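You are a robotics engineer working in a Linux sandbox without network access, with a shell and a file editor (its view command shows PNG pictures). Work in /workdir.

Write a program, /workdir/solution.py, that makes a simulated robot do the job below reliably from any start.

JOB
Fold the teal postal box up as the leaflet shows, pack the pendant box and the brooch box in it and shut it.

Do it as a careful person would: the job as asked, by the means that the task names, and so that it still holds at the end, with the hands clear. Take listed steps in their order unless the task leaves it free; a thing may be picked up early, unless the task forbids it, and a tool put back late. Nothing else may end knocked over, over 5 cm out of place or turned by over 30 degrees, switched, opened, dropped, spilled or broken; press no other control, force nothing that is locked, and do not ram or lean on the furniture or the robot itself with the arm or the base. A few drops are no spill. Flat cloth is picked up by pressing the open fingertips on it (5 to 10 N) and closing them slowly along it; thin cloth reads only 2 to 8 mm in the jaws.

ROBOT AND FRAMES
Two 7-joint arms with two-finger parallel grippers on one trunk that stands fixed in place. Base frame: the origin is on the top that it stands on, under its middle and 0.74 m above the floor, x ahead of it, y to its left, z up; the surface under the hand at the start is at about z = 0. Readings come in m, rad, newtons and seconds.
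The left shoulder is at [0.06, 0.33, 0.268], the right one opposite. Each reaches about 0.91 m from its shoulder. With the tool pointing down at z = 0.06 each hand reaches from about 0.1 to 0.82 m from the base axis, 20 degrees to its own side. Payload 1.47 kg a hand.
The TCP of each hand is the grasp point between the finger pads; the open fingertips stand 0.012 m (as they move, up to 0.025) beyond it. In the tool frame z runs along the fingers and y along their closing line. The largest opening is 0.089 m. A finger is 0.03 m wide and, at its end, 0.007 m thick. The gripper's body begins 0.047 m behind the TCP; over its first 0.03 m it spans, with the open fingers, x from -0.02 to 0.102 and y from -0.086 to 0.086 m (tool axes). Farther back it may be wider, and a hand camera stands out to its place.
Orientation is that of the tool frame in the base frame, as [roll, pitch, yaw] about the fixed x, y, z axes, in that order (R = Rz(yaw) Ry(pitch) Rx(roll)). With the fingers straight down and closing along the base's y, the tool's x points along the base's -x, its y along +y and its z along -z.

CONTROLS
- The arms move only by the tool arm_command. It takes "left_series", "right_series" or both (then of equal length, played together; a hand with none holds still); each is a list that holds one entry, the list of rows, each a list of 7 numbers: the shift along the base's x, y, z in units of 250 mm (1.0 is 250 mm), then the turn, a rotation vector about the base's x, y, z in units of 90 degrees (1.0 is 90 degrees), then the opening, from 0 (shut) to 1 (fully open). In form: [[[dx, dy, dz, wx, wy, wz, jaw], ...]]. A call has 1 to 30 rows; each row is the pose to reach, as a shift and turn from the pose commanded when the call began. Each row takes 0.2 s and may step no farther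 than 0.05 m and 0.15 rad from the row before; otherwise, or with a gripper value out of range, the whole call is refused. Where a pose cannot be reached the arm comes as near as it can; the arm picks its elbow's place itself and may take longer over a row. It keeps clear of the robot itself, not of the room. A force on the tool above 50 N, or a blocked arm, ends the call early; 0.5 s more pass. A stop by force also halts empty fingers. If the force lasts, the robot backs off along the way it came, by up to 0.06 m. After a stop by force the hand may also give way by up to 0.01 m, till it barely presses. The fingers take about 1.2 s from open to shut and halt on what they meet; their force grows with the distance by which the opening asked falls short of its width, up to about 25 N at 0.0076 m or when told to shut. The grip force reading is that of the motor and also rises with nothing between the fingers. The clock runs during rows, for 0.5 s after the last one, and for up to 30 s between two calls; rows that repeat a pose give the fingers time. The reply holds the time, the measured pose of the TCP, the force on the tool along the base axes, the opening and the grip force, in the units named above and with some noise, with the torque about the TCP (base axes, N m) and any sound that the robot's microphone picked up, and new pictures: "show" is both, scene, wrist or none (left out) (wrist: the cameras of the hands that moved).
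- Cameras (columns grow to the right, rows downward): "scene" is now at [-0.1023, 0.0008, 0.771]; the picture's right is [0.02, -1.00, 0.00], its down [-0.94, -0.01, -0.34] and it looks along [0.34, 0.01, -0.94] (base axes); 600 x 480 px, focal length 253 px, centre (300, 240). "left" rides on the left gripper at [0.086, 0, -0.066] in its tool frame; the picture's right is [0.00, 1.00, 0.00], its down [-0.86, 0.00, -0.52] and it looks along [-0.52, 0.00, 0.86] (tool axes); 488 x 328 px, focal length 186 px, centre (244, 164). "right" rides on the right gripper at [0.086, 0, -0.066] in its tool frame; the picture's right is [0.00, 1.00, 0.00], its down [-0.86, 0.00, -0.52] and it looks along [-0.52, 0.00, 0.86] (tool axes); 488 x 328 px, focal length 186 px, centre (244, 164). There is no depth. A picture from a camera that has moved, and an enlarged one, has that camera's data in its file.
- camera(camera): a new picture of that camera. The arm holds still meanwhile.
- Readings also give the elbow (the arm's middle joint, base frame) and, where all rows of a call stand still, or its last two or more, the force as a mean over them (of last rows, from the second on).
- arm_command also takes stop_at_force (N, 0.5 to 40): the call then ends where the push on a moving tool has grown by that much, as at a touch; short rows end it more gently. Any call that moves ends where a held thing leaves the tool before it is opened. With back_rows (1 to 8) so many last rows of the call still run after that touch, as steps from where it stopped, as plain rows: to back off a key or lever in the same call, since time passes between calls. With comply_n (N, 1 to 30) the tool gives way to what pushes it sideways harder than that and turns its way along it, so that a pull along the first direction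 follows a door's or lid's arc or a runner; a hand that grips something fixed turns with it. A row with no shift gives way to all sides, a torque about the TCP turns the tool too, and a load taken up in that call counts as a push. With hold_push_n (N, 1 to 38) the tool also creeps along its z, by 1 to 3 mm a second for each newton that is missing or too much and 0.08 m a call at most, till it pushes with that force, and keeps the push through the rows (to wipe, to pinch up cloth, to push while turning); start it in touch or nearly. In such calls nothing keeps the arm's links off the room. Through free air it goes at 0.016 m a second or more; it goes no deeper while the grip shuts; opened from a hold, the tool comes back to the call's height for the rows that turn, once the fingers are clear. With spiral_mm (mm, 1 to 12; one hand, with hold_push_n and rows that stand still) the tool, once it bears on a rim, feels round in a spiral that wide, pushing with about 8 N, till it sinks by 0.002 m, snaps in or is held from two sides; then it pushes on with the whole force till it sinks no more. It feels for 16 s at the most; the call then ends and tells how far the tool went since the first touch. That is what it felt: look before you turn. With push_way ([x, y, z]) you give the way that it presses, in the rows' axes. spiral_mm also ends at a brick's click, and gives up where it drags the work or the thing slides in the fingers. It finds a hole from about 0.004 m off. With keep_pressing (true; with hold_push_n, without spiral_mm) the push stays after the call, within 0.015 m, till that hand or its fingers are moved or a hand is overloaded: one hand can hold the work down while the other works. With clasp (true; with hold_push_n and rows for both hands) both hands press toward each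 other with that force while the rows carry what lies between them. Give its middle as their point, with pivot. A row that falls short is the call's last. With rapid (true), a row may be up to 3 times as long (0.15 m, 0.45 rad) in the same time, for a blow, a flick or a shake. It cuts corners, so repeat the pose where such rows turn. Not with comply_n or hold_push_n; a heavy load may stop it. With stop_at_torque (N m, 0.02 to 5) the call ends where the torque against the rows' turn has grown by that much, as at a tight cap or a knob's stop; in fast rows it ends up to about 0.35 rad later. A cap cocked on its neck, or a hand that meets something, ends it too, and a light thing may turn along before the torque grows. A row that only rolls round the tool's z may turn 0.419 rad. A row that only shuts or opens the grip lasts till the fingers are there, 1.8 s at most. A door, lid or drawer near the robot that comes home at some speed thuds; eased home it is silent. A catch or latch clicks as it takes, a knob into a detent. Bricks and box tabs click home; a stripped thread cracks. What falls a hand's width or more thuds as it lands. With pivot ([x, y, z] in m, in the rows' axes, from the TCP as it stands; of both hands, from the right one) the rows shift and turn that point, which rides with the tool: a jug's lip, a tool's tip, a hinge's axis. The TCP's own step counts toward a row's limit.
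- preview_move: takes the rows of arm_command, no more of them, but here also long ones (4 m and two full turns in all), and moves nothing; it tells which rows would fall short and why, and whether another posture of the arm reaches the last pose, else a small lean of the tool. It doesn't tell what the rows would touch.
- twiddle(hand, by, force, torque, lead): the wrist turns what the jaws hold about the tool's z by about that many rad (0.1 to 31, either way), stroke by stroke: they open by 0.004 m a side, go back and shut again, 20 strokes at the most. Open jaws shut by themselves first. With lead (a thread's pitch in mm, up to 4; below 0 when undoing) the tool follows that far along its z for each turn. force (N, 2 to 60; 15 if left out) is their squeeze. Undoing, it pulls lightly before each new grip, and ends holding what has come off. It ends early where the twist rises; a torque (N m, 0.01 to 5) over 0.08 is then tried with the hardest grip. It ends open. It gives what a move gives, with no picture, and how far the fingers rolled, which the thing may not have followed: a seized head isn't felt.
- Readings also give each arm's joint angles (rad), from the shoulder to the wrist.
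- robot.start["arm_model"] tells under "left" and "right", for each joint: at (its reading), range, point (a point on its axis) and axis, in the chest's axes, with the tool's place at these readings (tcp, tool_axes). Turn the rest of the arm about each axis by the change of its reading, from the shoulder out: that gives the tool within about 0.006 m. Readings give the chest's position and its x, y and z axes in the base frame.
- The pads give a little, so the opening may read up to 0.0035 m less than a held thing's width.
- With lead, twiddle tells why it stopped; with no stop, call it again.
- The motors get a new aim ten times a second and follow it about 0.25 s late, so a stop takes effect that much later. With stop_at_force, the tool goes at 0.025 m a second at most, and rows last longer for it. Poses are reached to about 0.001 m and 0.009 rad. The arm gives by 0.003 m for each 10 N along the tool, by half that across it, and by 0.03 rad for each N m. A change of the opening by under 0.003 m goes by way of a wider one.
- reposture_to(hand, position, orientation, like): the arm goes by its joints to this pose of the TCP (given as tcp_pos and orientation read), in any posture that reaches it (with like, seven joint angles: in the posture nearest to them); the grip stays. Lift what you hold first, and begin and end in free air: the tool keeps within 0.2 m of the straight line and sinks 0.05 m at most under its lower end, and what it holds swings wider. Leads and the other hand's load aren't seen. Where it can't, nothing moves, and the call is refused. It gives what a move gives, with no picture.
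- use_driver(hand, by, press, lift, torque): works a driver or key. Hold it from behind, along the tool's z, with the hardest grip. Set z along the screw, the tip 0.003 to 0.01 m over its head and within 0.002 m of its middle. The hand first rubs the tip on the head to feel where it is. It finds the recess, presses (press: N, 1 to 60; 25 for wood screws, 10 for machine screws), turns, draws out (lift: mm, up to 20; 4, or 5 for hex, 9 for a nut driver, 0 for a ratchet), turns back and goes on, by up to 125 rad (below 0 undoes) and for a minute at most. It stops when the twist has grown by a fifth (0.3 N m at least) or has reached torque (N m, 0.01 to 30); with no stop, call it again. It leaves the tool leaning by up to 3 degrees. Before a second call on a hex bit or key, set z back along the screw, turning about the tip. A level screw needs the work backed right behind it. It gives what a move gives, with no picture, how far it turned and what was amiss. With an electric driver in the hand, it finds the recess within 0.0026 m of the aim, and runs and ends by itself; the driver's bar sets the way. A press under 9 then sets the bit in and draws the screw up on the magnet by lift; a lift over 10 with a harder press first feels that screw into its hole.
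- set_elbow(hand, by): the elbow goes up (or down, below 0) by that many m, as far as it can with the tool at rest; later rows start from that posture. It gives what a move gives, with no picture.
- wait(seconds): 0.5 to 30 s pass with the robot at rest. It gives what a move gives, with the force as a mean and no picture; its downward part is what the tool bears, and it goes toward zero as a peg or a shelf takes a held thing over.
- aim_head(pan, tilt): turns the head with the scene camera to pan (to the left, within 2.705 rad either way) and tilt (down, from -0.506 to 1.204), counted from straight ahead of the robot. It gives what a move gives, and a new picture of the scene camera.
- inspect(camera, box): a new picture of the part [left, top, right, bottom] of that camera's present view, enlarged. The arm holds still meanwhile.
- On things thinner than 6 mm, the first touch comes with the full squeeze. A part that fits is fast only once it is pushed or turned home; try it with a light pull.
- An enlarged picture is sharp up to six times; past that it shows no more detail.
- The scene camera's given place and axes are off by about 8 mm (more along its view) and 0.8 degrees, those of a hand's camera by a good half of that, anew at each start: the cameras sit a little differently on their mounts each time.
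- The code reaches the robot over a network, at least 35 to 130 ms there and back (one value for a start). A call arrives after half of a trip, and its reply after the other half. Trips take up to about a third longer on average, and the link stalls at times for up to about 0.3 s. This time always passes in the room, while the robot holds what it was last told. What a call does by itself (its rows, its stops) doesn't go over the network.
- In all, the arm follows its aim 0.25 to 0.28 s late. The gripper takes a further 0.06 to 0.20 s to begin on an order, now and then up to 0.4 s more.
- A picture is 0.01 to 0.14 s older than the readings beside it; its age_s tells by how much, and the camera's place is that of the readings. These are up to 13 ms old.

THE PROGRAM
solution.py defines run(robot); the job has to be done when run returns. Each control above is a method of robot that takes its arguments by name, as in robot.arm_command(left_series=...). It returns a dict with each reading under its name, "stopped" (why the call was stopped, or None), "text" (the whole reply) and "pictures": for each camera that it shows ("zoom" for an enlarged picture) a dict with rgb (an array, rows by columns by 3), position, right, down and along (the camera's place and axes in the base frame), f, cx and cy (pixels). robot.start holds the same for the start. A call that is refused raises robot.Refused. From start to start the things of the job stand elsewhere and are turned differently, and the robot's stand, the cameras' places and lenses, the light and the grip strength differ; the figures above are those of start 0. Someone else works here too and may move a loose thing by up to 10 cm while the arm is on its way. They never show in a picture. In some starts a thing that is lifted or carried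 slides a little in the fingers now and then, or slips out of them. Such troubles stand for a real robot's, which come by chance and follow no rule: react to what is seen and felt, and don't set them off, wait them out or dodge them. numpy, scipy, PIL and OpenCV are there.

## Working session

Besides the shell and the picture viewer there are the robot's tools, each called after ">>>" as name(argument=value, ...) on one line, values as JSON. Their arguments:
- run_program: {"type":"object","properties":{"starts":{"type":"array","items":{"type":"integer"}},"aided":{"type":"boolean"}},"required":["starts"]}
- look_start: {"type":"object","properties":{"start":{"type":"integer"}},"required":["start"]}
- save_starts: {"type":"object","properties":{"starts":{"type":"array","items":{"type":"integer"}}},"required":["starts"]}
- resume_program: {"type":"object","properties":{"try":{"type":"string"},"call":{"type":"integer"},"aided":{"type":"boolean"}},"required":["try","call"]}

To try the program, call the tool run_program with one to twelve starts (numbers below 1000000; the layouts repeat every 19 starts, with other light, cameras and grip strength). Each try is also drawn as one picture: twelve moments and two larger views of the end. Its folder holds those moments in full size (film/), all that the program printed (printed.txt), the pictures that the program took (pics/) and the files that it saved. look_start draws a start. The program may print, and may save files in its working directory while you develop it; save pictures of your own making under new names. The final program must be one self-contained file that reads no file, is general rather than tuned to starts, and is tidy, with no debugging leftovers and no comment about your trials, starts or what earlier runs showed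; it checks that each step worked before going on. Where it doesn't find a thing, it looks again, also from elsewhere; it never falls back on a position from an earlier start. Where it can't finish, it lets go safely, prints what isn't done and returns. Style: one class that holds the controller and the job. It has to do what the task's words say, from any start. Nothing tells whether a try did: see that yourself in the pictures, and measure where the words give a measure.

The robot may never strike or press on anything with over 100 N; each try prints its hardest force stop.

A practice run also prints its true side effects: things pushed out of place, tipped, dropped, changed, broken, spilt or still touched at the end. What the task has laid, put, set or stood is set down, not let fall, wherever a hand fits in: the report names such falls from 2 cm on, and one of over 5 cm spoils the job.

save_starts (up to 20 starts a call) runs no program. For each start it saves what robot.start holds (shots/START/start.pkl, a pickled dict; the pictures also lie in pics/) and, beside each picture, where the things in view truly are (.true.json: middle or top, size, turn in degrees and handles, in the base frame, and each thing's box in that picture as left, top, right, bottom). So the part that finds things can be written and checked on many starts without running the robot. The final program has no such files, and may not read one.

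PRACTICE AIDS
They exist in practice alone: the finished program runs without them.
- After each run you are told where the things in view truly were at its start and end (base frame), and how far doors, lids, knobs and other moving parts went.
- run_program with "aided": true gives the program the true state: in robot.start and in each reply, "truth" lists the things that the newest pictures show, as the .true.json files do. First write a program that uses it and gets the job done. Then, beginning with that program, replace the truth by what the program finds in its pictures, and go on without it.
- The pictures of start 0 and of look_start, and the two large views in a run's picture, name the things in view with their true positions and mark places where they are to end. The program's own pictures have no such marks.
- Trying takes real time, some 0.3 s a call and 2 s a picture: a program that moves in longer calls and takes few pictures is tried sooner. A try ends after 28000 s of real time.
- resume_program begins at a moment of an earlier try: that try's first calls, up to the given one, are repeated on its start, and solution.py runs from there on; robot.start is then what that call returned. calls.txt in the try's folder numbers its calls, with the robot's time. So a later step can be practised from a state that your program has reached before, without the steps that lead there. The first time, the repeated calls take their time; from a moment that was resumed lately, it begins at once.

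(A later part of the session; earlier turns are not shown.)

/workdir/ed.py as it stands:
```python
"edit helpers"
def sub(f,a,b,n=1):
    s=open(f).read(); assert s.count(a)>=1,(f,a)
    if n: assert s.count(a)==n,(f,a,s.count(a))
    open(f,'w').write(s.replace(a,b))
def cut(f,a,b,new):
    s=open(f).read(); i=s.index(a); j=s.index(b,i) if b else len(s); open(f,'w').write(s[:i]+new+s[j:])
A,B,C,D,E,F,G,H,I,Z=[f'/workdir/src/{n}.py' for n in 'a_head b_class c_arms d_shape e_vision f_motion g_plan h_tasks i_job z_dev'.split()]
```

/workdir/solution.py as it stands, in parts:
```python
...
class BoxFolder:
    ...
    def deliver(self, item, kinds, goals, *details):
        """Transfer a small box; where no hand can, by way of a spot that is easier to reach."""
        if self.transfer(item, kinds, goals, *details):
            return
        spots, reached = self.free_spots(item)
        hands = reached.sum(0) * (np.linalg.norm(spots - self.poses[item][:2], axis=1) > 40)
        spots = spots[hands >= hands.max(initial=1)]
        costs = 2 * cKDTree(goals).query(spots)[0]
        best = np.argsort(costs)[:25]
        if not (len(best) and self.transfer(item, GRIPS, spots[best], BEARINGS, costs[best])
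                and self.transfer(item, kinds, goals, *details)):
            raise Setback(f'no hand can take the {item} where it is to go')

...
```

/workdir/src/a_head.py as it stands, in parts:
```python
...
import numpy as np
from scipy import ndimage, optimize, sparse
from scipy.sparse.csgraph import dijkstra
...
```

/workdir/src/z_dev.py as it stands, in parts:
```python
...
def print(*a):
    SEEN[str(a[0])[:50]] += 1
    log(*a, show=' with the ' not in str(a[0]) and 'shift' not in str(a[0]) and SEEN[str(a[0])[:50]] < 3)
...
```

```bash
cd /workdir && export OMP_NUM_THREADS=1 && python - <<'E'
from ed import *
sub(I,'''        """Transfer a small box; where no hand can, by way of a spot that is easier to reach."""''','''        """Transfer a small box; where no hand can, first get it to where it is easier to reach."""''')
E
cat src/[a-y]*.py > solution.py && awk 'length>100{print FILENAME": "FNR}' solution.py; grep -n -E "truth|open\(|pickle|debug|TODO|start [0-9]" solution.py; tail -c 60 solution.py | od -c | tail -3; wc -l solution.py; python - <<'E'
import ast,re
s=open('/workdir/solution.py').read(); t=ast.parse(s)
names=[n.name for n in ast.walk(t) if isinstance(n,(ast.FunctionDef,ast.ClassDef))]+[x.id for n in t.body if isinstance(n,ast.Assign) for x in n.targets if isinstance(x,ast.Name)]+[a.asname or a.name for n in t.body if isinstance(n,(ast.Import,ast.ImportFrom)) for a in n.names]
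print('unused:',[n for n in names if len(re.findall(r'\b'+n+r'\b',s))<2])
E
grep -n "#" solution.py | cut -c1-130; (timeout 500 python t5.py 0 2 4 6 8 10 12 14 17 > /tmp/d0 2>&1 &); timeout 500 python t5.py 1 3 5 7 9 11 13 16 18 > /tmp/d1 2>&1; sleep 20; cat /tmp/d0 /tmp/d1 | sed 's/items.*\]\]*)\]//' | cut -c1-120; cp solution.py old/final_100.py; rm -rf old/src_100; cp -r src old/src_100
```

```text
0000040  \n                   B   o   x   F   o   l   d   e   r   (   r
0000060   o   b   o   t   )   .   r   u   n   (   )  \n
0000074
2132 solution.py
unused: ['__init__', 'optimize']
29:LEAFLET = (420, 193, 265, 134)  # width, depth, height, run of the sloping sheet
30:DRAWINGS = [(-101, 50, 70), (101, 50, 70),  # on the sheet: across, up and half the width
35:MIDDLE = (260, 0)  # of the space that both hands reach
36:SHYNESS = 10  # the robot refuses to swing an arm closer than this to the other
37:SLOTS = -20  # a hand that presses on the floor ahead of this v may catch in the tabs' slots
41:# Grips on a small box, the best first: the lean, whether lengthwise, and how far off its middle
45:# The creases that the inner wall's tabs hold fast
301:    # Arms and clearances
437:        flat = z + balls[..., 3] < CARD + 1  # flat card slides under the mast's foot
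473:    # The shapes of the things
534:    # Vision
602:        peak = np.percentile(rgb[..., 1], 99.8)  # overexposed, cream comes out as plain white
687:            # Squared, the slope tells which way an edge runs, whichever side is the brighter.
767:        keep = keep[face(2.2)]  # slivers of a face are lost in the blur
884:    # Motion
909:                # The gripper makes small changes by way of a wide opening, so they are left out.
929:            # A stop relaxes both arms, so a hand that held the box down has to press anew.
1075:    # Planning
1172:                # Pressed card turns as a pull at that point turns it, however the hand turns.
1211:    # Holding and touching
1257:            # The arm's stiffness varies tenfold with its posture, so the steps begin small.
1312:    # Folding a panel up from the table
1406:    # The ears
1455:    # The front wall
1505:        # The wall's top creases more readily than its foot, so the foot is folded once more.
1550:        if self.clicks >= 2:  # both tabs are home
1553:    # Setting the body down, and shutting the lid
1662:    # Looking
1736:    # Moving the small boxes
1959:    # Moving the postal box
2000:            # Pressed card slips under the fingers, so it is drawn in short pulls that overshoot.
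2034:    # The job
2126:        except Exception as trouble:  # whatever went wrong, the hands must still withdraw
== 0 [152.8 -29.8 282.3]TT TT   DONE 269 53s
== 2 [137.4 -10.2 272.7]TT ~TT   DONE 304 83s
== 4 [194.1 -12.4  80.9]TT TT   DONE 304 56s
== 6 [250.2 316.  214.4]TT TT   DONE 271 61s
== 8 [152.1  21.9  91.8]TT ~TT   DONE 283 104s
== 10 [187.4 -20.5  77.1]TT       !! -1 joint left [ 1.3 -0.6 -0.4  3.1  1.2  0.1  1.5] [252.1  62.  117.3] fold the bac
TT   DONE 274 81s
== 1 [224.5  26.8  85.3]TT TT   DONE 276 45s
== 3 [237.5 264.2 210.6]TT TT   DONE 263 57s
== 5 [143.6  94.9 -79.2]TT ~TT   DONE 280 77s
== 7 [181.7 -35.5 108.8]TT TT   DONE 282 57s
== 9 [ 97.1 167.1 245.7]TT ~~xTTxTT   DONE 323 191s
```

```bash
cd /workdir && pkill -f t5.py; sed -i 's/from scipy import ndimage, optimize, sparse/from scipy import ndimage, sparse/' src/a_head.py && cat src/[a-y]*.py > solution.py && python -c "import solution" && cp solution.py old/final_100.py && cp src/*.py old/src_100/ && md5sum solution.py
```

```text
6fea1f46d762b3a329e17321a33de6e2  solution.py
```

>>> run_program(starts=[600,601,602,603,605,606,607,608,609,610,611,612])

```text
start 600: the program ran to its end; ended at 1251 s after 683 calls; force stops 0; side effects: none; picture: runs/100_start600/film.png
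truly, at the start (base frame, m): teal postal box middle [0.256, 0.156, 0.002], turned -14.0 degrees; pendant box middle [0.187, -0.265, 0.009], turned 161.0 degrees; teal postal box inside top [0.257, 0.158, 0.003], turned -14.0 degrees; brooch box middle [0.012, 0.202, 0.009], turned 109.0 degrees; teal postal box right front ear middle [0.34, 0.043, 0.002], turned to -0.0 degrees (shut 90.0, open 0.0); teal postal box right side middle [0.362, 0.129, 0.002], turned to -0.0 degrees (shut 90.0, open 0.0); teal postal box right lid wing middle [0.395, 0.297, 0.002], turned to 0.0 degrees (shut 90.0, open 0.0); teal postal box lid middle [0.298, 0.319, 0.002], turned to -0.0 degrees (shut 90.0, open 0.0); teal postal box right back ear middle [0.383, 0.213, 0.002], turned to 0.0 degrees (shut 90.0, open 0.0); teal postal box back wall middle [0.278, 0.24, 0.002], turned to -0.0 degrees (shut 90.0, open 0.0); teal postal box lid flap middle [0.318, 0.394, 0.002], turned to 0.0 degrees (shut 90.0, open 0.0); teal postal box front wall middle [0.235, 0.072, 0.002], turned to -0.0 degrees (shut 90.0, open 0.0); teal postal box wall top middle [0.228, 0.047, 0.002], turned to -0.0 degrees (shut 90.0, open 0.0); teal postal box inner wall middle [0.222, 0.022, 0.002], turned to -0.0 degrees (shut 90.0, open 0.0); teal postal box left lid wing middle [0.204, 0.346, 0.002], turned to 0.0 degrees (shut 90.0, open 0.0); teal postal box left back ear middle [0.172, 0.267, 0.002], turned to 0.0 degrees (shut 90.0, open 0.0)
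truly, at the end (base frame, m): teal postal box middle [0.263, 0.224, 0.002], turned 164.0 degrees; teal postal box inside top [0.263, 0.222, 0.003], turned 164.0 degrees; teal postal box wall top middle [0.279, 0.283, 0.047], turned to 83.2 degrees (shut 90.0, open 0.0); teal postal box lid middle [0.261, 0.217, 0.045], turned to 94.6 degrees (shut 90.0, open 0.0); teal postal box inner wall middle [0.278, 0.279, 0.025], turned to 95.8 degrees (shut 90.0, open 0.0); teal postal box front wall middle [0.28, 0.286, 0.024], turned to 89.4 degrees (shut 90.0, open 0.0); teal postal box left side middle [0.346, 0.201, 0.024], turned to 89.8 degrees (shut 90.0, open 0.0); teal postal box right lid wing middle [0.184, 0.241, 0.028], turned to 94.7 degrees (shut 90.0, open 0.0); teal postal box back wall middle [0.245, 0.161, 0.024], turned to 87.3 degrees (shut 90.0, open 0.0); teal postal box right side middle [0.18, 0.248, 0.024], turned to 89.5 degrees (shut 90.0, open 0.0)
truly, parts that move: teal postal box right front ear turns from 90 (shut) to 0 (open) degrees: -0 at the start, -5.1 to 159.7 on the way, 89.6 at the end; teal postal box right side turns from 90 (shut) to 0 (open) degrees: -0 at the start, -0 to 136.9 on the way, 89.5 at the end; teal postal box right lid wing turns from 90 (shut) to 0 (open) degrees: 0 at the start, 0 to 172 on the way, 94.7 at the end; teal postal box lid turns from 90 (shut) to 0 (open) degrees: -0 at the start, -0.2 to 94.6 on the way, 94.6 at the end; teal postal box right back ear turns from 90 (shut) to 0 (open) degrees: 0 at the start, -5.1 to 167.3 on the way, 89.4 at the end; teal postal box back wall turns from 90 (shut) to 0 (open) degrees: -0 at the start, -0.3 to 90.6 on the way, 87.3 at the end; teal postal box lid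 flap turns from 90 (shut) to 0 (open) degrees: 0 at the start, 0 to 95.9 on the way, 85 at the end; teal postal box front wall turns from 90 (shut) to 0 (open) degrees: -0 at the start, -0 to 90.7 on the way, 89.4 at the end
fold the left side with the right hand
fold the right side with the left hand
fold the right side with the left hand
fold the left back ear with the right hand
fold the right front ear with the right hand
fold the right back ear with the left hand
fold the left front ear with the right hand
fold the left side with the left hand
curl the front wall with the right hand
lock the front wall with the right hand
fold the back wall with the left hand
fold the right wing with the right hand
fold the flap with the right hand
fold the left wing with the right hand
set the body down with the left hand
pack the pendant box with the right hand
pack the brooch box with the right hand
shut the lid with the right hand
The postal box is folded, packed and shut.

start 601: the program ran to its end; ended at 1190 s after 663 calls; force stops 0; side effects: none; picture: runs/100_start601/film.png
truly, at the start (base frame, m): teal postal box middle [0.191, -0.025, 0.002], turned 78.0 degrees; pendant box middle [0.259, -0.233, 0.009], turned -169.0 degrees; teal postal box inside top [0.19, -0.025, 0.003], turned 78.0 degrees; brooch box middle [0.243, 0.183, 0.009], turned 29.0 degrees; teal postal box left front ear middle [0.257, -0.15, 0.002], turned to -0.0 degrees (shut 90.0, open 0.0); teal postal box inner wall middle [0.327, -0.053, 0.002], turned to -0.0 degrees (shut 90.0, open 0.0); teal postal box wall top middle [0.302, -0.048, 0.002], turned to -0.0 degrees (shut 90.0, open 0.0); teal postal box front wall middle [0.276, -0.043, 0.002], turned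 to -0.0 degrees (shut 90.0, open 0.0); teal postal box right front ear middle [0.301, 0.064, 0.002], turned to -0.0 degrees (shut 90.0, open 0.0); teal postal box left side middle [0.169, -0.132, 0.002], turned to 0.0 degrees (shut 90.0, open 0.0); teal postal box right side middle [0.213, 0.082, 0.002], turned to 0.0 degrees (shut 90.0, open 0.0); teal postal box left back ear middle [0.085, -0.115, 0.002], turned to 0.0 degrees (shut 90.0, open 0.0); teal postal box back wall middle [0.106, -0.008, 0.002], turned to -0.0 degrees (shut 90.0, open 0.0)
truly, at the end (base frame, m): teal postal box middle [0.291, -0.028, 0.002], turned 8.0 degrees; teal postal box inside top [0.291, -0.027, 0.003], turned 8.0 degrees; teal postal box wall top middle [0.3, -0.089, 0.047], turned to 82.1 degrees (shut 90.0, open 0.0); teal postal box front wall middle [0.3, -0.092, 0.024], turned to 89.4 degrees (shut 90.0, open 0.0); teal postal box inner wall middle [0.299, -0.085, 0.025], turned to 96.9 degrees (shut 90.0, open 0.0); teal postal box lid flap middle [0.299, -0.081, 0.025], turned to 85.3 degrees (shut 90.0, open 0.0); teal postal box lid middle [0.29, -0.021, 0.045], turned to 94.3 degrees (shut 90.0, open 0.0); teal postal box right back ear middle [0.343, 0.04, 0.024], turned to 89.4 degrees (shut 90.0, open 0.0); teal postal box back wall middle [0.282, 0.036, 0.024], turned to 87.3 degrees (shut 90.0, open 0.0); teal postal box right lid wing middle [0.371, -0.012, 0.028], turned to 93.3 degrees (shut 90.0, open 0.0); teal postal box left side middle [0.205, -0.041, 0.024], turned to 89.5 degrees (shut 90.0, open 0.0); teal postal box right side middle [0.377, -0.016, 0.024], turned to 89.6 degrees (shut 90.0, open 0.0)
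truly, parts that move: teal postal box left front ear turns from 90 (shut) to 0 (open) degrees: -0 at the start, -6.8 to 160.3 on the way, 89.6 at the end; teal postal box inner wall turns from 90 (shut) to 0 (open) degrees: -0 at the start, -0 to 108.4 on the way, 96.9 at the end; teal postal box wall top turns from 90 (shut) to 0 (open) degrees: -0 at the start, -0 to 98.3 on the way, 82.1 at the end; teal postal box front wall turns from 90 (shut) to 0 (open) degrees: -0 at the start, -0 to 90.6 on the way, 89.4 at the end; teal postal box right front ear turns from 90 (shut) to 0 (open) degrees: -0 at the start, -8.7 to 160.6 on the way, 89.6 at the end; teal postal box left side turns from 90 (shut) to 0 (open) degrees: 0 at the start, 0 to 137.7 on the way, 89.5 at the end; teal postal box right side turns from 90 (shut) to 0 (open) degrees: 0 at the start, 0 to 138.6 on the way, 89.6 at the end; teal postal box left back ear turns from 90 (shut) to 0 (open) degrees: 0 at the start, -6.8 to 165.2 on the way, 89.4 at the end
fold the right side with the left hand
fold the left side with the left hand
fold the left front ear with the right hand
fold the left back ear with the left hand
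fold the right front ear with the right hand
fold the right back ear with the left hand
fold the left side with the right hand
curl the front wall with the right hand
lock the front wall with the right hand
fold the back wall with the right hand
fold the left wing with the right hand
fold the flap with the left hand
fold the right wing with the right hand
set the body down with the left hand
pack the pendant box with the left hand
pack the brooch box with the left hand
  setback: the fingers closed to 0 mm, not to 50 mm
pack the brooch box with the left hand
shut the lid with the left hand
The postal box is folded, packed and shut.

start 602: the program ran to its end; ended at 1324 s after 706 calls; force stops 0; side effects: none; picture: runs/100_start602/film.png
truly, at the start (base frame, m): teal postal box middle [0.193, -0.014, 0.002], turned 117.0 degrees; pendant box middle [0.266, -0.277, 0.009], turned 63.0 degrees; teal postal box inside top [0.192, -0.015, 0.003], turned 117.0 degrees; brooch box middle [0.085, 0.215, 0.009], turned -108.0 degrees; teal postal box inner wall middle [0.317, 0.048, 0.002], turned to -0.0 degrees (shut 90.0, open 0.0); teal postal box wall top middle [0.294, 0.036, 0.002], turned to -0.0 degrees (shut 90.0, open 0.0); teal postal box front wall middle [0.271, 0.025, 0.002], turned to -0.0 degrees (shut 90.0, open 0.0); teal postal box left front ear middle [0.322, -0.072, 0.002], turned to -0.0 degrees (shut 90.0, open 0.0); teal postal box right front ear middle [0.224, 0.123, 0.002], turned to -0.0 degrees (shut 90.0, open 0.0); teal postal box left side middle [0.242, -0.112, 0.002], turned to 0.0 degrees (shut 90.0, open 0.0); teal postal box left back ear middle [0.165, -0.15, 0.002], turned to 0.0 degrees (shut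 90.0, open 0.0); teal postal box right side middle [0.144, 0.083, 0.002], turned to 0.0 degrees (shut 90.0, open 0.0); teal postal box back wall middle [0.116, -0.053, 0.002], turned to -0.0 degrees (shut 90.0, open 0.0); teal postal box left lid wing middle [0.085, -0.179, 0.002], turned to 0.0 degrees (shut 90.0, open 0.0)
truly, at the end (base frame, m): teal postal box middle [0.3, 0.061, 0.002], turned 178.0 degrees; teal postal box inside top [0.3, 0.059, 0.003], turned 178.0 degrees; teal postal box wall top middle [0.302, 0.122, 0.047], turned to 85.9 degrees (shut 90.0, open 0.0); teal postal box front wall middle [0.302, 0.125, 0.024], turned to 89.4 degrees (shut 90.0, open 0.0); teal postal box inner wall middle [0.302, 0.118, 0.025], turned to 93.2 degrees (shut 90.0, open 0.0); teal postal box lid middle [0.3, 0.054, 0.044], turned to 94.9 degrees (shut 90.0, open 0.0); teal postal box left lid wing middle [0.381, 0.053, 0.027], turned to 92.7 degrees (shut 90.0, open 0.0); teal postal box left side middle [0.387, 0.058, 0.024], turned to 89.6 degrees (shut 90.0, open 0.0); teal postal box right side middle [0.214, 0.064, 0.024], turned to 89.6 degrees (shut 90.0, open 0.0); teal postal box back wall middle [0.298, -0.004, 0.024], turned to 87.4 degrees (shut 90.0, open 0.0)
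truly, parts that move: teal postal box inner wall turns from 90 (shut) to 0 (open) degrees: -0 at the start, -0 to 108.3 on the way, 93.2 at the end; teal postal box wall top turns from 90 (shut) to 0 (open) degrees: -0 at the start, -0 to 104.7 on the way, 85.9 at the end; teal postal box front wall turns from 90 (shut) to 0 (open) degrees: -0 at the start, -0 to 90.6 on the way, 89.4 at the end; teal postal box left front ear turns from 90 (shut) to 0 (open) degrees: -0 at the start, -7.3 to 162.7 on the way, 89.6 at the end; teal postal box right front ear turns from 90 (shut) to 0 (open) degrees: -0 at the start, -4 to 160.1 on the way, 89.6 at the end; teal postal box left side turns from 90 (shut) to 0 (open) degrees: 0 at the start, 0 to 138 on the way, 89.6 at the end; teal postal box left back ear turns from 90 (shut) to 0 (open) degrees: 0 at the start, -7.3 to 167.6 on the way, 89.4 at the end; teal postal box right side turns from 90 (shut) to 0 (open) degrees: 0 at the start, 0 to 136.4 on the way, 89.6 at the end
fold the left side with the right hand
fold the right side with the left hand
fold the left front ear with the left hand
fold the left back ear with the right hand
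fold the right front ear with the left hand
fold the right back ear with the left hand
fold the left side with the left hand
fold the right side with the left hand
curl the front wall with the left hand
lock the front wall with the left hand
fold the back wall with the left hand
fold the left wing with the left hand
fold the right wing with the left hand
fold the flap with the right hand
set the body down with the right hand
pack the pendant box with the left hand
  setback: the fingers closed to 23 mm, not to 52 mm
pack the pendant box with the left hand
pack the brooch box with the right hand
shut the lid with the right hand
The postal box is folded, packed and shut.

start 603: the program ran to its end; ended at 1190 s after 657 calls; force stops 0; side effects: none; picture: runs/100_start603/film.png
truly, at the start (base frame, m): teal postal box middle [0.236, 0.261, 0.002], turned -154.0 degrees; pendant box middle [0.492, 0.265, 0.009], turned 66.0 degrees; teal postal box inside top [0.237, 0.259, 0.003], turned -154.0 degrees; brooch box middle [0.118, -0.009, 0.009], turned -78.0 degrees; postal box leaflet middle [0.516, -0.048, 0.133], turned -140.0 degrees; teal postal box lid flap middle [0.345, 0.041, 0.002], turned to 0.0 degrees (shut 90.0, open 0.0); teal postal box left front ear middle [0.294, 0.389, 0.002], turned to -0.0 degrees (shut 90.0, open 0.0); teal postal box left lid wing middle [0.401, 0.151, 0.002], turned to 0.0 degrees (shut 90.0, open 0.0); teal postal box left side middle [0.334, 0.309, 0.002], turned to 0.0 degrees (shut 90.0, open 0.0); teal postal box lid middle [0.311, 0.11, 0.002], turned to -0.0 degrees (shut 90.0, open 0.0); teal postal box left back ear middle [0.372, 0.232, 0.002], turned to 0.0 degrees (shut 90.0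, open 0.0); teal postal box right lid wing middle [0.224, 0.064, 0.002], turned to 0.0 degrees (shut 90.0, open 0.0); teal postal box back wall middle [0.275, 0.183, 0.002], turned to -0.0 degrees (shut 90.0, open 0.0); teal postal box wall top middle [0.186, 0.361, 0.002], turned to -0.0 degrees (shut 90.0, open 0.0); teal postal box front wall middle [0.197, 0.338, 0.002], turned to -0.0 degrees (shut 90.0, open 0.0); teal postal box inner wall middle [0.175, 0.384, 0.002], turned to -0.0 degrees (shut 90.0, open 0.0)
truly, at the end (base frame, m): teal postal box middle [0.258, 0.229, 0.002], turned 177.0 degrees; teal postal box inside top [0.258, 0.227, 0.003], turned 177.0 degrees; teal postal box wall top middle [0.261, 0.29, 0.047], turned to 82.3 degrees (shut 90.0, open 0.0); teal postal box lid middle [0.257, 0.222, 0.044], turned to 94.6 degrees (shut 90.0, open 0.0); teal postal box inner wall middle [0.261, 0.286, 0.025], turned to 96.7 degrees (shut 90.0, open 0.0); teal postal box left side middle [0.344, 0.224, 0.024], turned to 89.6 degrees (shut 90.0, open 0.0); teal postal box front wall middle [0.261, 0.293, 0.024], turned to 89.4 degrees (shut 90.0, open 0.0); teal postal box back wall middle [0.254, 0.164, 0.024], turned to 87.3 degrees (shut 90.0, open 0.0); teal postal box right side middle [0.171, 0.233, 0.024], turned to 89.6 degrees (shut 90.0, open 0.0); postal box leaflet middle [0.516, -0.048, 0.133], turned -140.0 degrees
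truly, parts that move: teal postal box lid flap turns from 90 (shut) to 0 (open) degrees: 0 at the start, 0 to 96.3 on the way, 84.9 at the end; teal postal box left front ear turns from 90 (shut) to 0 (open) degrees: -0 at the start, -6.4 to 159.7 on the way, 89.6 at the end; teal postal box left lid wing turns from 90 (shut) to 0 (open) degrees: 0 at the start, 0 to 168.4 on the way, 92.4 at the end; teal postal box left side turns from 90 (shut) to 0 (open) degrees: 0 at the start, 0 to 137.5 on the way, 89.6 at the end; teal postal box lid turns from 90 (shut) to 0 (open) degrees: -0 at the start, -0.2 to 94.7 on the way, 94.6 at the end; teal postal box left back ear turns from 90 (shut) to 0 (open) degrees: 0 at the start, -6.4 to 167.8 on the way, 89.4 at the end; teal postal box right lid wing turns from 90 (shut) to 0 (open) degrees: 0 at the start, 0 to 170.9 on the way, 93.7 at the end; teal postal box back wall turns from 90 (shut) to 0 (open) degrees: -0 at the start, -0.1 to 90.6 on the way, 87.3 at the end
fold the left side with the left hand
fold the right side with the left hand
fold the left front ear with the left hand
fold the left back ear with the right hand
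fold the right front ear with the left hand
fold the right back ear with the right hand
fold the left side with the left hand
fold the right side with the left hand
curl the front wall with the left hand
lock the front wall with the left hand
fold the back wall with the left hand
fold the left wing with the right hand
fold the right wing with the left hand
fold the flap with the right hand
set the body down with the left hand
pack the pendant box with the left hand
pack the brooch box with the left hand
shut the lid with the right hand
The postal box is folded, packed and shut.

start 605: the program ran to its end; ended at 1213 s after 673 calls; force stops 0; side effects: none; picture: runs/100_start605/film.png
truly, at the start (base frame, m): teal postal box middle [0.16, 0.007, 0.002], turned -86.0 degrees; pendant box middle [0.159, 0.235, 0.009], turned 171.0 degrees; teal postal box inside top [0.161, 0.008, 0.003], turned -86.0 degrees; brooch box middle [0.346, -0.213, 0.009], turned 143.0 degrees; postal box leaflet middle [0.549, 0.012, 0.133], turned -100.0 degrees; teal postal box right lid wing middle [0.337, -0.079, 0.002], turned to 0.0 degrees (shut 90.0, open 0.0); teal postal box lid flap middle [0.404, 0.025, 0.002], turned to 0.0 degrees (shut 90.0, open 0.0); teal postal box lid middle [0.327, 0.02, 0.002], turned to -0.0 degrees (shut 90.0, open 0.0); teal postal box left lid wing middle [0.323, 0.118, 0.002], turned to 0.0 degrees (shut 90.0, open 0.0); teal postal box right back ear middle [0.253, -0.095, 0.002], turned to 0.0 degrees (shut 90.0, open 0.0); teal postal box left back ear middle [0.238, 0.122, 0.002], turned to 0.0 degrees (shut 90.0, open 0.0); teal postal box back wall middle [0.246, 0.014, 0.002], turned to -0.0 degrees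 (shut 90.0, open 0.0); teal postal box right side middle [0.167, -0.101, 0.002], turned to 0.0 degrees (shut 90.0, open 0.0); teal postal box left side middle [0.152, 0.116, 0.002], turned to 0.0 degrees (shut 90.0, open 0.0)
truly, at the end (base frame, m): teal postal box middle [0.265, 0.213, 0.002], turned 175.0 degrees; teal postal box inside top [0.265, 0.211, 0.003], turned 175.0 degrees; teal postal box wall top middle [0.271, 0.274, 0.047], turned to 81.9 degrees (shut 90.0, open 0.0); teal postal box lid middle [0.264, 0.206, 0.045], turned to 94.5 degrees (shut 90.0, open 0.0); teal postal box inner wall middle [0.27, 0.27, 0.025], turned to 97.1 degrees (shut 90.0, open 0.0); teal postal box front wall middle [0.271, 0.277, 0.024], turned to 89.4 degrees (shut 90.0, open 0.0); teal postal box left side middle [0.351, 0.205, 0.024], turned to 89.6 degrees (shut 90.0, open 0.0); teal postal box back wall middle [0.259, 0.148, 0.024], turned to 87.3 degrees (shut 90.0, open 0.0); teal postal box right side middle [0.179, 0.221, 0.024], turned to 89.5 degrees (shut 90.0, open 0.0); postal box leaflet middle [0.549, 0.012, 0.133], turned -100.0 degrees
truly, parts that move: teal postal box right lid wing turns from 90 (shut) to 0 (open) degrees: 0 at the start, 0 to 170 on the way, 93.5 at the end; teal postal box lid flap turns from 90 (shut) to 0 (open) degrees: 0 at the start, 0 to 97.9 on the way, 85.1 at the end; teal postal box lid turns from 90 (shut) to 0 (open) degrees: -0 at the start, -0.3 to 94.5 on the way, 94.5 at the end; teal postal box left lid wing turns from 90 (shut) to 0 (open) degrees: 0 at the start, 0 to 170.7 on the way, 94.3 at the end; teal postal box right back ear turns from 90 (shut) to 0 (open) degrees: 0 at the start, -7.7 to 165.6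 on the way, 89.4 at the end; teal postal box left back ear turns from 90 (shut) to 0 (open) degrees: 0 at the start, -5.4 to 165.3 on the way, 89.4 at the end; teal postal box back wall turns from 90 (shut) to 0 (open) degrees: -0 at the start, -0.3 to 90.6 on the way, 87.3 at the end; teal postal box right side turns from 90 (shut) to 0 (open) degrees: 0 at the start, 0 to 138.2 on the way, 89.5 at the end
fold the right side with the right hand
fold the left side with the left hand
fold the left front ear with the left hand
fold the left back ear with the right hand
fold the right front ear with the right hand
fold the right back ear with the right hand
fold the left side with the left hand
fold the right side with the right hand
curl the front wall with the left hand
lock the front wall with the left hand
fold the back wall with the left hand
fold the left wing with the left hand
fold the right wing with the left hand
fold the flap with the right hand
set the body down with the right hand
pack the pendant box with the right hand
pack the brooch box with the right hand
shut the lid with the right hand
The postal box is folded, packed and shut.

start 606: the program ran to its end; ended at 1174 s after 667 calls; force stops 1, the hardest at 50 N; side effects: none; picture: runs/100_start606/film.png
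truly, at the start (base frame, m): teal postal box middle [0.237, 0.085, 0.002], turned 86.0 degrees; pendant box middle [0.043, -0.206, 0.009], turned 168.0 degrees; teal postal box inside top [0.235, 0.085, 0.003], turned 86.0 degrees; brooch box middle [0.2, 0.361, 0.009], turned 67.0 degrees; teal postal box inner wall middle [0.375, 0.077, 0.002], turned to -0.0 degrees (shut 90.0, open 0.0); teal postal box wall top middle [0.349, 0.078, 0.002], turned to -0.0 degrees (shut 90.0, open 0.0); teal postal box front wall middle [0.323, 0.08, 0.002], turned to -0.0 degrees (shut 90.0, open 0.0); teal postal box left front ear middle [0.319, -0.029, 0.002], turned to -0.0 degrees (shut 90.0, open 0.0); teal postal box right front ear middle [0.333, 0.189, 0.002], turned to -0.0 degrees (shut 90.0, open 0.0); teal postal box left side middle [0.23, -0.024, 0.002], turned to 0.0 degrees (shut 90.0, open 0.0); teal postal box right side middle [0.244, 0.194, 0.002], turned to 0.0 degrees (shut 90.0, open 0.0); teal postal box back wall middle [0.15, 0.091, 0.002], turned to -0.0 degrees (shut 90.0, open 0.0); teal postal box left back ear middle [0.144, -0.018, 0.002], turned to 0.0 degrees (shut 90.0, open 0.0); teal postal box right back ear middle [0.158, 0.199, 0.002], turned to 0.0 degrees (shut 90.0, open 0.0)
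truly, at the end (base frame, m): teal postal box middle [0.317, 0.116, 0.002], turned 177.0 degrees; teal postal box inside top [0.317, 0.114, 0.003], turned 177.0 degrees; teal postal box wall top middle [0.321, 0.177, 0.047], turned to 84.1 degrees (shut 90.0, open 0.0); teal postal box front wall middle [0.321, 0.18, 0.024], turned to 89.4 degrees (shut 90.0, open 0.0); teal postal box inner wall middle [0.321, 0.173, 0.025], turned to 94.9 degrees (shut 90.0, open 0.0); teal postal box lid middle [0.317, 0.109, 0.045], turned to 94.4 degrees (shut 90.0, open 0.0); teal postal box back wall middle [0.314, 0.051, 0.024], turned to 87.3 degrees (shut 90.0, open 0.0); teal postal box left lid wing middle [0.398, 0.107, 0.028], turned to 93.3 degrees (shut 90.0, open 0.0); teal postal box left side middle [0.404, 0.111, 0.024], turned to 89.5 degrees (shut 90.0, open 0.0); teal postal box right side middle [0.231, 0.12, 0.024], turned to 89.7 degrees (shut 90.0, open 0.0)
truly, parts that move: teal postal box inner wall turns from 90 (shut) to 0 (open) degrees: -0 at the start, -0 to 108.5 on the way, 94.9 at the end; teal postal box wall top turns from 90 (shut) to 0 (open) degrees: -0 at the start, -0 to 98.8 on the way, 84.1 at the end; teal postal box front wall turns from 90 (shut) to 0 (open) degrees: -0 at the start, -0 to 90.7 on the way, 89.4 at the end; teal postal box left front ear turns from 90 (shut) to 0 (open) degrees: -0 at the start, -8.9 to 160.4 on the way, 89.6 at the end; teal postal box right front ear turns from 90 (shut) to 0 (open) degrees: -0 at the start, -11.6 to 158.1 on the way, 89.6 at the end; teal postal box left side turns from 90 (shut) to 0 (open) degrees: 0 at the start, 0 to 138.7 on the way, 89.5 at the end; teal postal box right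 side turns from 90 (shut) to 0 (open) degrees: 0 at the start, 0 to 140 on the way, 89.7 at the end; teal postal box back wall turns from 90 (shut) to 0 (open) degrees: -0 at the start, -0.2 to 90.6 on the way, 87.3 at the end
fold the left side with the right hand
fold the right side with the left hand
fold the left front ear with the right hand
fold the left back ear with the right hand
fold the right front ear with the left hand
fold the right back ear with the left hand
fold the left side with the left hand
fold the right side with the left hand
curl the front wall with the left hand
lock the front wall with the left hand
fold the back wall with the left hand
fold the left wing with the right hand
fold the right wing with the left hand
fold the flap with the right hand
set the body down with the right hand
pack the pendant box with the left hand
pack the brooch box with the left hand
  setback: the left hand was stopped: stopped in row 25 (left hand): the force on the tool passed its limit at 50 N (the readings are from after the stop); the commanded pose is now the measured one
pack the brooch box with the left hand
shut the lid with the right hand
The postal box is folded, packed and shut.

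start 607: the program ran to its end; ended at 1161 s after 638 calls; force stops 0; side effects: none; picture: runs/100_start607/film.png
truly, at the start (base frame, m): teal postal box middle [0.188, -0.045, 0.002], turned 101.0 degrees; pendant box middle [0.24, -0.261, 0.009], turned -153.0 degrees; teal postal box inside top [0.186, -0.045, 0.003], turned 101.0 degrees; brooch box middle [0.301, 0.28, 0.009], turned 22.0 degrees; teal postal box left front ear middle [0.297, -0.135, 0.002], turned to -0.0 degrees (shut 90.0, open 0.0); teal postal box right front ear middle [0.255, 0.079, 0.002], turned to -0.0 degrees (shut 90.0, open 0.0); teal postal box left side middle [0.209, -0.152, 0.002], turned to 0.0 degrees (shut 90.0, open 0.0); teal postal box inner wall middle [0.324, -0.018, 0.002], turned to -0.0 degrees (shut 90.0, open 0.0); teal postal box wall top middle [0.299, -0.023, 0.002], turned to -0.0 degrees (shut 90.0, open 0.0); teal postal box front wall middle [0.273, -0.028, 0.002], turned to -0.0 degrees (shut 90.0, open 0.0); teal postal box right side middle [0.167, 0.062, 0.002], turned to 0.0 degrees (shut 90.0, open 0.0); teal postal box left back ear middle [0.125, -0.169, 0.002], turned to 0.0 degrees (shut 90.0, open 0.0); teal postal box back wall middle [0.103, -0.062, 0.002], turned to -0.0 degrees (shut 90.0, open 0.0); teal postal box right back ear middle [0.082, 0.045, 0.002], turned to 0.0 degrees (shut 90.0, open 0.0)
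truly, at the end (base frame, m): teal postal box middle [0.321, 0.108, 0.002], turned -178.0 degrees; teal postal box inside top [0.321, 0.106, 0.003], turned -178.0 degrees; teal postal box wall top middle [0.32, 0.169, 0.047], turned to 84.3 degrees (shut 90.0, open 0.0); teal postal box front wall middle [0.32, 0.172, 0.024], turned to 89.4 degrees (shut 90.0, open 0.0); teal postal box inner wall middle [0.32, 0.165, 0.025], turned to 94.7 degrees (shut 90.0, open 0.0); teal postal box lid middle [0.322, 0.1, 0.044], turned to 94.6 degrees (shut 90.0, open 0.0); teal postal box left side middle [0.408, 0.11, 0.024], turned to 89.5 degrees (shut 90.0, open 0.0); teal postal box right side middle [0.235, 0.105, 0.024], turned to 89.5 degrees (shut 90.0, open 0.0); teal postal box back wall middle [0.323, 0.042, 0.024], turned to 87.3 degrees (shut 90.0, open 0.0)
truly, parts that move: teal postal box left front ear turns from 90 (shut) to 0 (open) degrees: -0 at the start, -10.2 to 158.7 on the way, 89.6 at the end; teal postal box right front ear turns from 90 (shut) to 0 (open) degrees: -0 at the start, -7.7 to 159.4 on the way, 89.6 at the end; teal postal box left side turns from 90 (shut) to 0 (open) degrees: 0 at the start, 0 to 139.3 on the way, 89.5 at the end; teal postal box inner wall turns from 90 (shut) to 0 (open) degrees: -0 at the start, -0 to 107.9 on the way, 94.7 at the end; teal postal box wall top turns from 90 (shut) to 0 (open) degrees: -0 at the start, -0 to 97.6 on the way, 84.3 at the end; teal postal box front wall turns from 90 (shut) to 0 (open) degrees: -0 at the start, -0 to 90.6 on the way, 89.4 at the end; teal postal box right side turns from 90 (shut) to 0 (open) degrees: 0 at the start, 0 to 138.2 on the way, 89.5 at the end; teal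 postal box left back ear turns from 90 (shut) to 0 (open) degrees: 0 at the start, -10.1 to 169.1 on the way, 89.4 at the end
fold the left side with the right hand
fold the right side with the left hand
fold the left front ear with the right hand
fold the right front ear with the left hand
fold the left back ear with the left hand
fold the right back ear with the left hand
fold the left side with the left hand
fold the right side with the right hand
curl the front wall with the left hand
lock the front wall with the left hand
fold the back wall with the left hand
fold the left wing with the right hand
fold the flap with the right hand
fold the right wing with the left hand
set the body down with the right hand
pack the pendant box with the left hand
pack the brooch box with the left hand
shut the lid with the right hand
The postal box is folded, packed and shut.

start 608: the program ran to its end; ended at 1206 s after 679 calls; force stops 0; side effects: none; picture: runs/100_start608/film.png
truly, at the start (base frame, m): teal postal box middle [0.156, -0.037, 0.002], turned -78.0 degrees; pendant box middle [0.247, 0.327, 0.009], turned -158.0 degrees; teal postal box inside top [0.158, -0.037, 0.003], turned -78.0 degrees; brooch box middle [0.206, -0.262, 0.009], turned -75.0 degrees; postal box leaflet middle [0.544, 0.011, 0.133], turned -98.0 degrees; teal postal box left lid wing middle [0.302, 0.096, 0.002], turned to 0.0 degrees (shut 90.0, open 0.0); teal postal box lid flap middle [0.396, 0.016, 0.002], turned to 0.0 degrees (shut 90.0, open 0.0); teal postal box lid middle [0.321, -0.001, 0.002], turned to -0.0 degrees (shut 90.0, open 0.0); teal postal box left back ear middle [0.217, 0.088, 0.002], turned to 0.0 degrees (shut 90.0, open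 0.0); teal postal box back wall middle [0.241, -0.019, 0.002], turned to -0.0 degrees (shut 90.0, open 0.0); teal postal box right lid wing middle [0.345, -0.097, 0.002], turned to 0.0 degrees (shut 90.0, open 0.0); teal postal box left side middle [0.133, 0.069, 0.002], turned to 0.0 degrees (shut 90.0, open 0.0); teal postal box right back ear middle [0.264, -0.125, 0.002], turned to 0.0 degrees (shut 90.0, open 0.0)
truly, at the end (base frame, m): teal postal box inside top [0.295, 0.062, 0.003], turned 162.0 degrees; teal postal box wall top middle [0.314, 0.122, 0.047], turned to 82.0 degrees (shut 90.0, open 0.0); teal postal box front wall middle [0.315, 0.125, 0.024], turned to 89.4 degrees (shut 90.0, open 0.0); teal postal box inner wall middle [0.313, 0.118, 0.025], turned to 97.1 degrees (shut 90.0, open 0.0); teal postal box lid middle [0.293, 0.057, 0.044], turned to 94.8 degrees (shut 90.0, open 0.0); teal postal box right side middle [0.213, 0.091, 0.024], turned to 89.8 degrees (shut 90.0, open 0.0); teal postal box left lid wing middle [0.371, 0.034, 0.028], turned to 92.6 degrees (shut 90.0, open 0.0); teal postal box left side middle [0.377, 0.037, 0.024], turned to 89.6 degrees (shut 90.0, open 0.0); teal postal box back wall middle [0.275, 0.002, 0.024], turned to 87.3 degrees (shut 90.0, open 0.0); postal box leaflet middle [0.544, 0.011, 0.133], turned -98.0 degrees
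truly, parts that move: teal postal box left lid wing turns from 90 (shut) to 0 (open) degrees: 0 at the start, 0 to 169.3 on the way, 92.6 at the end; teal postal box lid flap turns from 90 (shut) to 0 (open) degrees: 0 at the start, 0 to 99.1 on the way, 84.8 at the end; teal postal box lid turns from 90 (shut) to 0 (open) degrees: -0 at the start, -0.1 to 94.8 on the way, 94.8 at the end; teal postal box left back ear turns from 90 (shut) to 0 (open) degrees: 0 at the start, -4.8 to 164.5 on the way, 89.4 at the end; teal postal box back wall turns from 90 (shut) to 0 (open) degrees: -0 at the start, -0.4 to 90.6 on the way, 87.3 at the end; teal postal box right lid wing turns from 90 (shut) to 0 (open) degrees: 0 at the start, 0 to 170.4 on the way, 93.9 at the end; teal postal box left side turns from 90 (shut) to 0 (open) degrees: 0 at the start, 0 to 136.8 on the way, 89.6 at the end; teal postal box right back ear turns from 90 (shut) to 0 (open) degrees: 0 at the start, -9.4 to 165.9 on the way, 89.4 at the end
fold the right side with the right hand
fold the left side with the left hand
fold the left front ear with the left hand
fold the left back ear with the left hand
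fold the right front ear with the right hand
fold the right back ear with the right hand
fold the left side with the left hand
fold the right side with the left hand
curl the front wall with the left hand
lock the front wall with the left hand
fold the back wall with the left hand
fold the right wing with the left hand
fold the flap with the right hand
fold the left wing with the left hand
set the body down with the right hand
pack the pendant box with the left hand
pack the brooch box with the left hand
shut the lid with the right hand
The postal box is folded, packed and shut.

start 609: the program ran to its end; ended at 1210 s after 666 calls; force stops 0; side effects: none; picture: runs/100_start609/film.png
truly, at the start (base frame, m): teal postal box middle [0.222, 0.034, 0.002], turned 86.0 degrees; pendant box middle [0.046, -0.183, 0.009], turned -55.0 degrees; teal postal box inside top [0.22, 0.034, 0.003], turned 86.0 degrees; brooch box middle [0.26, 0.249, 0.009], turned 34.0 degrees; teal postal box left front ear middle [0.304, -0.081, 0.002], turned to -0.0 degrees (shut 90.0, open 0.0); teal postal box inner wall middle [0.36, 0.025, 0.002], turned to -0.0 degrees (shut 90.0, open 0.0); teal postal box wall top middle [0.334, 0.026, 0.002], turned to -0.0 degrees (shut 90.0, open 0.0); teal postal box front wall middle [0.308, 0.028, 0.002], turned to -0.0 degrees (shut 90.0, open 0.0); teal postal box right front ear middle [0.318, 0.137, 0.002], turned to -0.0 degrees (shut 90.0, open 0.0); teal postal box left side middle [0.214, -0.075, 0.002], turned to 0.0 degrees (shut 90.0, open 0.0); teal postal box right side middle [0.229, 0.143, 0.002], turned to 0.0 degrees (shut 90.0, open 0.0); teal postal box left back ear middle [0.129,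 -0.069, 0.002], turned to 0.0 degrees (shut 90.0, open 0.0); teal postal box right back ear middle [0.143, 0.148, 0.002], turned to 0.0 degrees (shut 90.0, open 0.0); teal postal box back wall middle [0.135, 0.04, 0.002], turned to -0.0 degrees (shut 90.0, open 0.0)
truly, at the end (base frame, m): teal postal box inside top [0.278, 0.202, 0.003], turned 167.0 degrees; teal postal box wall top middle [0.293, 0.263, 0.047], turned to 83.9 degrees (shut 90.0, open 0.0); teal postal box lid middle [0.277, 0.197, 0.044], turned to 94.7 degrees (shut 90.0, open 0.0); teal postal box inner wall middle [0.292, 0.259, 0.025], turned to 95.2 degrees (shut 90.0, open 0.0); teal postal box front wall middle [0.293, 0.266, 0.024], turned to 89.4 degrees (shut 90.0, open 0.0); teal postal box left lid wing middle [0.356, 0.18, 0.028], turned to 93.0 degrees (shut 90.0, open 0.0); teal postal box left side middle [0.363, 0.184, 0.024], turned to 89.6 degrees (shut 90.0, open 0.0); teal postal box right side middle [0.194, 0.223, 0.024], turned to 89.6 degrees (shut 90.0, open 0.0); teal postal box back wall middle [0.264, 0.14, 0.024], turned to 87.3 degrees (shut 90.0, open 0.0)
truly, parts that move: teal postal box left front ear turns from 90 (shut) to 0 (open) degrees: -0 at the start, -11.5 to 161.9 on the way, 89.6 at the end; teal postal box inner wall turns from 90 (shut) to 0 (open) degrees: -0 at the start, -0.1 to 108.3 on the way, 95.2 at the end; teal postal box wall top turns from 90 (shut) to 0 (open) degrees: -0 at the start, -0 to 98.6 on the way, 83.9 at the end; teal postal box front wall turns from 90 (shut) to 0 (open) degrees: -0 at the start, -0 to 90.7 on the way, 89.4 at the end; teal postal box right front ear turns from 90 (shut) to 0 (open) degrees: -0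 at the start, -6.2 to 157.7 on the way, 89.6 at the end; teal postal box left side turns from 90 (shut) to 0 (open) degrees: 0 at the start, 0 to 139.9 on the way, 89.6 at the end; teal postal box right side turns from 90 (shut) to 0 (open) degrees: 0 at the start, 0 to 137.4 on the way, 89.6 at the end; teal postal box left back ear turns from 90 (shut) to 0 (open) degrees: 0 at the start, -11.5 to 169.6 on the way, 89.4 at the end
fold the left side with the right hand
fold the right side with the left hand
fold the left front ear with the right hand
fold the right front ear with the left hand
fold the left back ear with the right hand
fold the right back ear with the right hand
fold the left side with the left hand
fold the right side with the left hand
curl the front wall with the left hand
lock the front wall with the left hand
fold the back wall with the left hand
fold the right wing with the left hand
fold the left wing with the right hand
fold the flap with the right hand
set the body down with the left hand
pack the pendant box with the left hand
pack the brooch box with the right hand
shut the lid with the right hand
The postal box is folded, packed and shut.

start 610: the program ran to its end; ended at 1208 s after 664 calls; force stops 0; side effects: none; picture: runs/100_start610/film.png
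truly, at the start (base frame, m): teal postal box middle [0.146, 0.003, 0.002], turned -87.0 degrees; pendant box middle [0.139, 0.24, 0.009], turned -75.0 degrees; teal postal box inside top [0.147, 0.003, 0.003], turned -87.0 degrees; brooch box middle [0.175, -0.277, 0.009], turned 39.0 degrees; teal postal box left lid wing middle [0.311, 0.11, 0.002], turned to 0.0 degrees (shut 90.0, open 0.0); postal box leaflet middle [0.547, -0.033, 0.133], turned -76.0 degrees; teal postal box lid flap middle [0.391, 0.016, 0.002], turned to 0.0 degrees (shut 90.0, open 0.0); teal postal box right lid wing middle [0.321, -0.087, 0.002], turned to 0.0 degrees (shut 90.0, open 0.0); teal postal box lid middle [0.314, 0.012, 0.002], turned to -0.0 degrees (shut 90.0, open 0.0); teal postal box left back ear middle [0.226, 0.116, 0.002], turned to 0.0 degrees (shut 90.0, open 0.0); teal postal box right back ear middle [0.237, -0.101, 0.002], turned to 0.0 degrees (shut 90.0, open 0.0); teal postal box back wall middle [0.232, 0.008, 0.002], turned to -0.0 degrees (shut 90.0, open 0.0); teal postal box left side middle [0.14, 0.112, 0.002], turned to 0.0 degrees (shut 90.0, open 0.0); teal postal box right side middle [0.151, -0.106, 0.002], turned to 0.0 degrees (shut 90.0, open 0.0)
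truly, at the end (base frame, m): teal postal box inside top [0.323, -0.21, 0.003], turned 22.0 degrees; teal postal box wall top middle [0.347, -0.268, 0.047], turned to 82.5 degrees (shut 90.0, open 0.0); teal postal box lid middle [0.321, -0.205, 0.045], turned to 94.1 degrees (shut 90.0, open 0.0); teal postal box lid flap middle [0.344, -0.26, 0.026], turned to 85.5 degrees (shut 90.0, open 0.0); teal postal box inner wall middle [0.345, -0.265, 0.025], turned to 96.6 degrees (shut 90.0, open 0.0); teal postal box front wall middle [0.348, -0.271, 0.024], turned to 89.4 degrees (shut 90.0, open 0.0); teal postal box left side middle [0.243, -0.244, 0.024], turned to 89.4 degrees (shut 90.0, open 0.0); teal postal box right lid wing middle [0.397, -0.177, 0.028], turned to 93.5 degrees (shut 90.0, open 0.0); teal postal box right side middle [0.404, -0.179, 0.024], turned to 89.5 degrees (shut 90.0, open 0.0); teal postal box back wall middle [0.299, -0.151, 0.024], turned to 87.3 degrees (shut 90.0, open 0.0); postal box leaflet middle [0.547, -0.033, 0.133], turned -76.0 degrees
truly, parts that move: teal postal box left lid wing turns from 90 (shut) to 0 (open) degrees: 0 at the start, 0 to 170.1 on the way, 93.6 at the end; teal postal box lid flap turns from 90 (shut) to 0 (open) degrees: 0 at the start, 0 to 96.2 on the way, 85.5 at the end; teal postal box right lid wing turns from 90 (shut) to 0 (open) degrees: 0 at the start, 0 to 169.8 on the way, 93.5 at the end; teal postal box lid turns from 90 (shut) to 0 (open) degrees: -0 at the start, -0.2 to 94.1 on the way, 94.1 at the end; teal postal box left back ear turns from 90 (shut) to 0 (open) degrees: 0 at the start, -9.2 to 167.2 on the way, 89.4 at the end; teal postal box right back ear turns from 90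 (shut) to 0 (open) degrees: 0 at the start, -7.3 to 169.8 on the way, 89.4 at the end; teal postal box back wall turns from 90 (shut) to 0 (open) degrees: -0 at the start, -0.3 to 90.6 on the way, 87.3 at the end; teal postal box left side turns from 90 (shut) to 0 (open) degrees: 0 at the start, 0 to 138.8 on the way, 89.4 at the end
fold the right side with the right hand
fold the left side with the left hand
fold the left front ear with the left hand
fold the left back ear with the left hand
fold the right front ear with the left hand
fold the right back ear with the left hand
fold the right side with the right hand
curl the front wall with the right hand
lock the front wall with the right hand
fold the back wall with the right hand
fold the right wing with the left hand
fold the flap with the left hand
fold the left wing with the right hand
set the body down with the right hand
pack the pendant box with the left hand
pack the brooch box with the left hand
shut the lid with the left hand
The postal box is folded, packed and shut.

start 611: the program ran to its end; ended at 1322 s after 700 calls; force stops 0; side effects: none; picture: runs/100_start611/film.png
truly, at the start (base frame, m): teal postal box middle [0.236, 0.256, 0.002], turned -149.0 degrees; pendant box middle [0.47, 0.318, 0.009], turned 102.0 degrees; teal postal box inside top [0.236, 0.255, 0.003], turned -149.0 degrees; brooch box middle [0.077, 0.084, 0.009], turned 82.0 degrees; postal box leaflet middle [0.498, -0.056, 0.133], turned -149.0 degrees; teal postal box left lid wing middle [0.407, 0.159, 0.002], turned to 0.0 degrees (shut 90.0, open 0.0); teal postal box lid flap middle [0.36, 0.045, 0.002], turned to 0.0 degrees (shut 90.0, open 0.0); teal postal box left front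 ear middle [0.284, 0.388, 0.002], turned to -0.0 degrees (shut 90.0, open 0.0); teal postal box lid middle [0.321, 0.111, 0.002], turned to -0.0 degrees (shut 90.0, open 0.0); teal postal box left side middle [0.33, 0.312, 0.002], turned to 0.0 degrees (shut 90.0, open 0.0); teal postal box left back ear middle [0.373, 0.237, 0.002], turned to 0.0 degrees (shut 90.0, open 0.0); teal postal box back wall middle [0.28, 0.181, 0.002], turned to -0.0 degrees (shut 90.0, open 0.0); teal postal box right lid wing middle [0.238, 0.059, 0.002], turned to 0.0 degrees (shut 90.0, open 0.0); teal postal box wall top middle [0.178, 0.353, 0.002], turned to -0.0 degrees (shut 90.0, open 0.0); teal postal box inner wall middle [0.165, 0.375, 0.002], turned to -0.0 degrees (shut 90.0, open 0.0); teal postal box front wall middle [0.191, 0.331, 0.002], turned to -0.0 degrees (shut 90.0, open 0.0)
truly, at the end (base frame, m): teal postal box inside top [0.345, 0.163, 0.003], turned -69.0 degrees; teal postal box left lid wing middle [0.318, 0.239, 0.028], turned to 93.5 degrees (shut 90.0, open 0.0); teal postal box left side middle [0.312, 0.243, 0.024], turned to 89.9 degrees (shut 90.0, open 0.0); teal postal box lid middle [0.349, 0.164, 0.044], turned to 93.9 degrees (shut 90.0, open 0.0); teal postal box wall top middle [0.286, 0.14, 0.047], turned to 82.5 degrees (shut 90.0, open 0.0); teal postal box back wall middle [0.404, 0.185, 0.024], turned to 88.3 degrees (shut 90.0, open 0.0); teal postal box inner wall middle [0.29, 0.142, 0.025], turned to 96.5 degrees (shut 90.0, open 0.0); teal postal box lid flap middle [0.294, 0.143, 0.024], turned to 85.9 degrees (shut 90.0, open 0.0); teal postal box front wall middle [0.283, 0.139, 0.024], turned to 89.4 degrees (shut 90.0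, open 0.0); teal postal box right lid wing middle [0.376, 0.087, 0.028], turned to 91.9 degrees (shut 90.0, open 0.0); teal postal box right side middle [0.374, 0.081, 0.024], turned to 89.4 degrees (shut 90.0, open 0.0); postal box leaflet middle [0.504, -0.071, 0.133], turned -152.0 degrees
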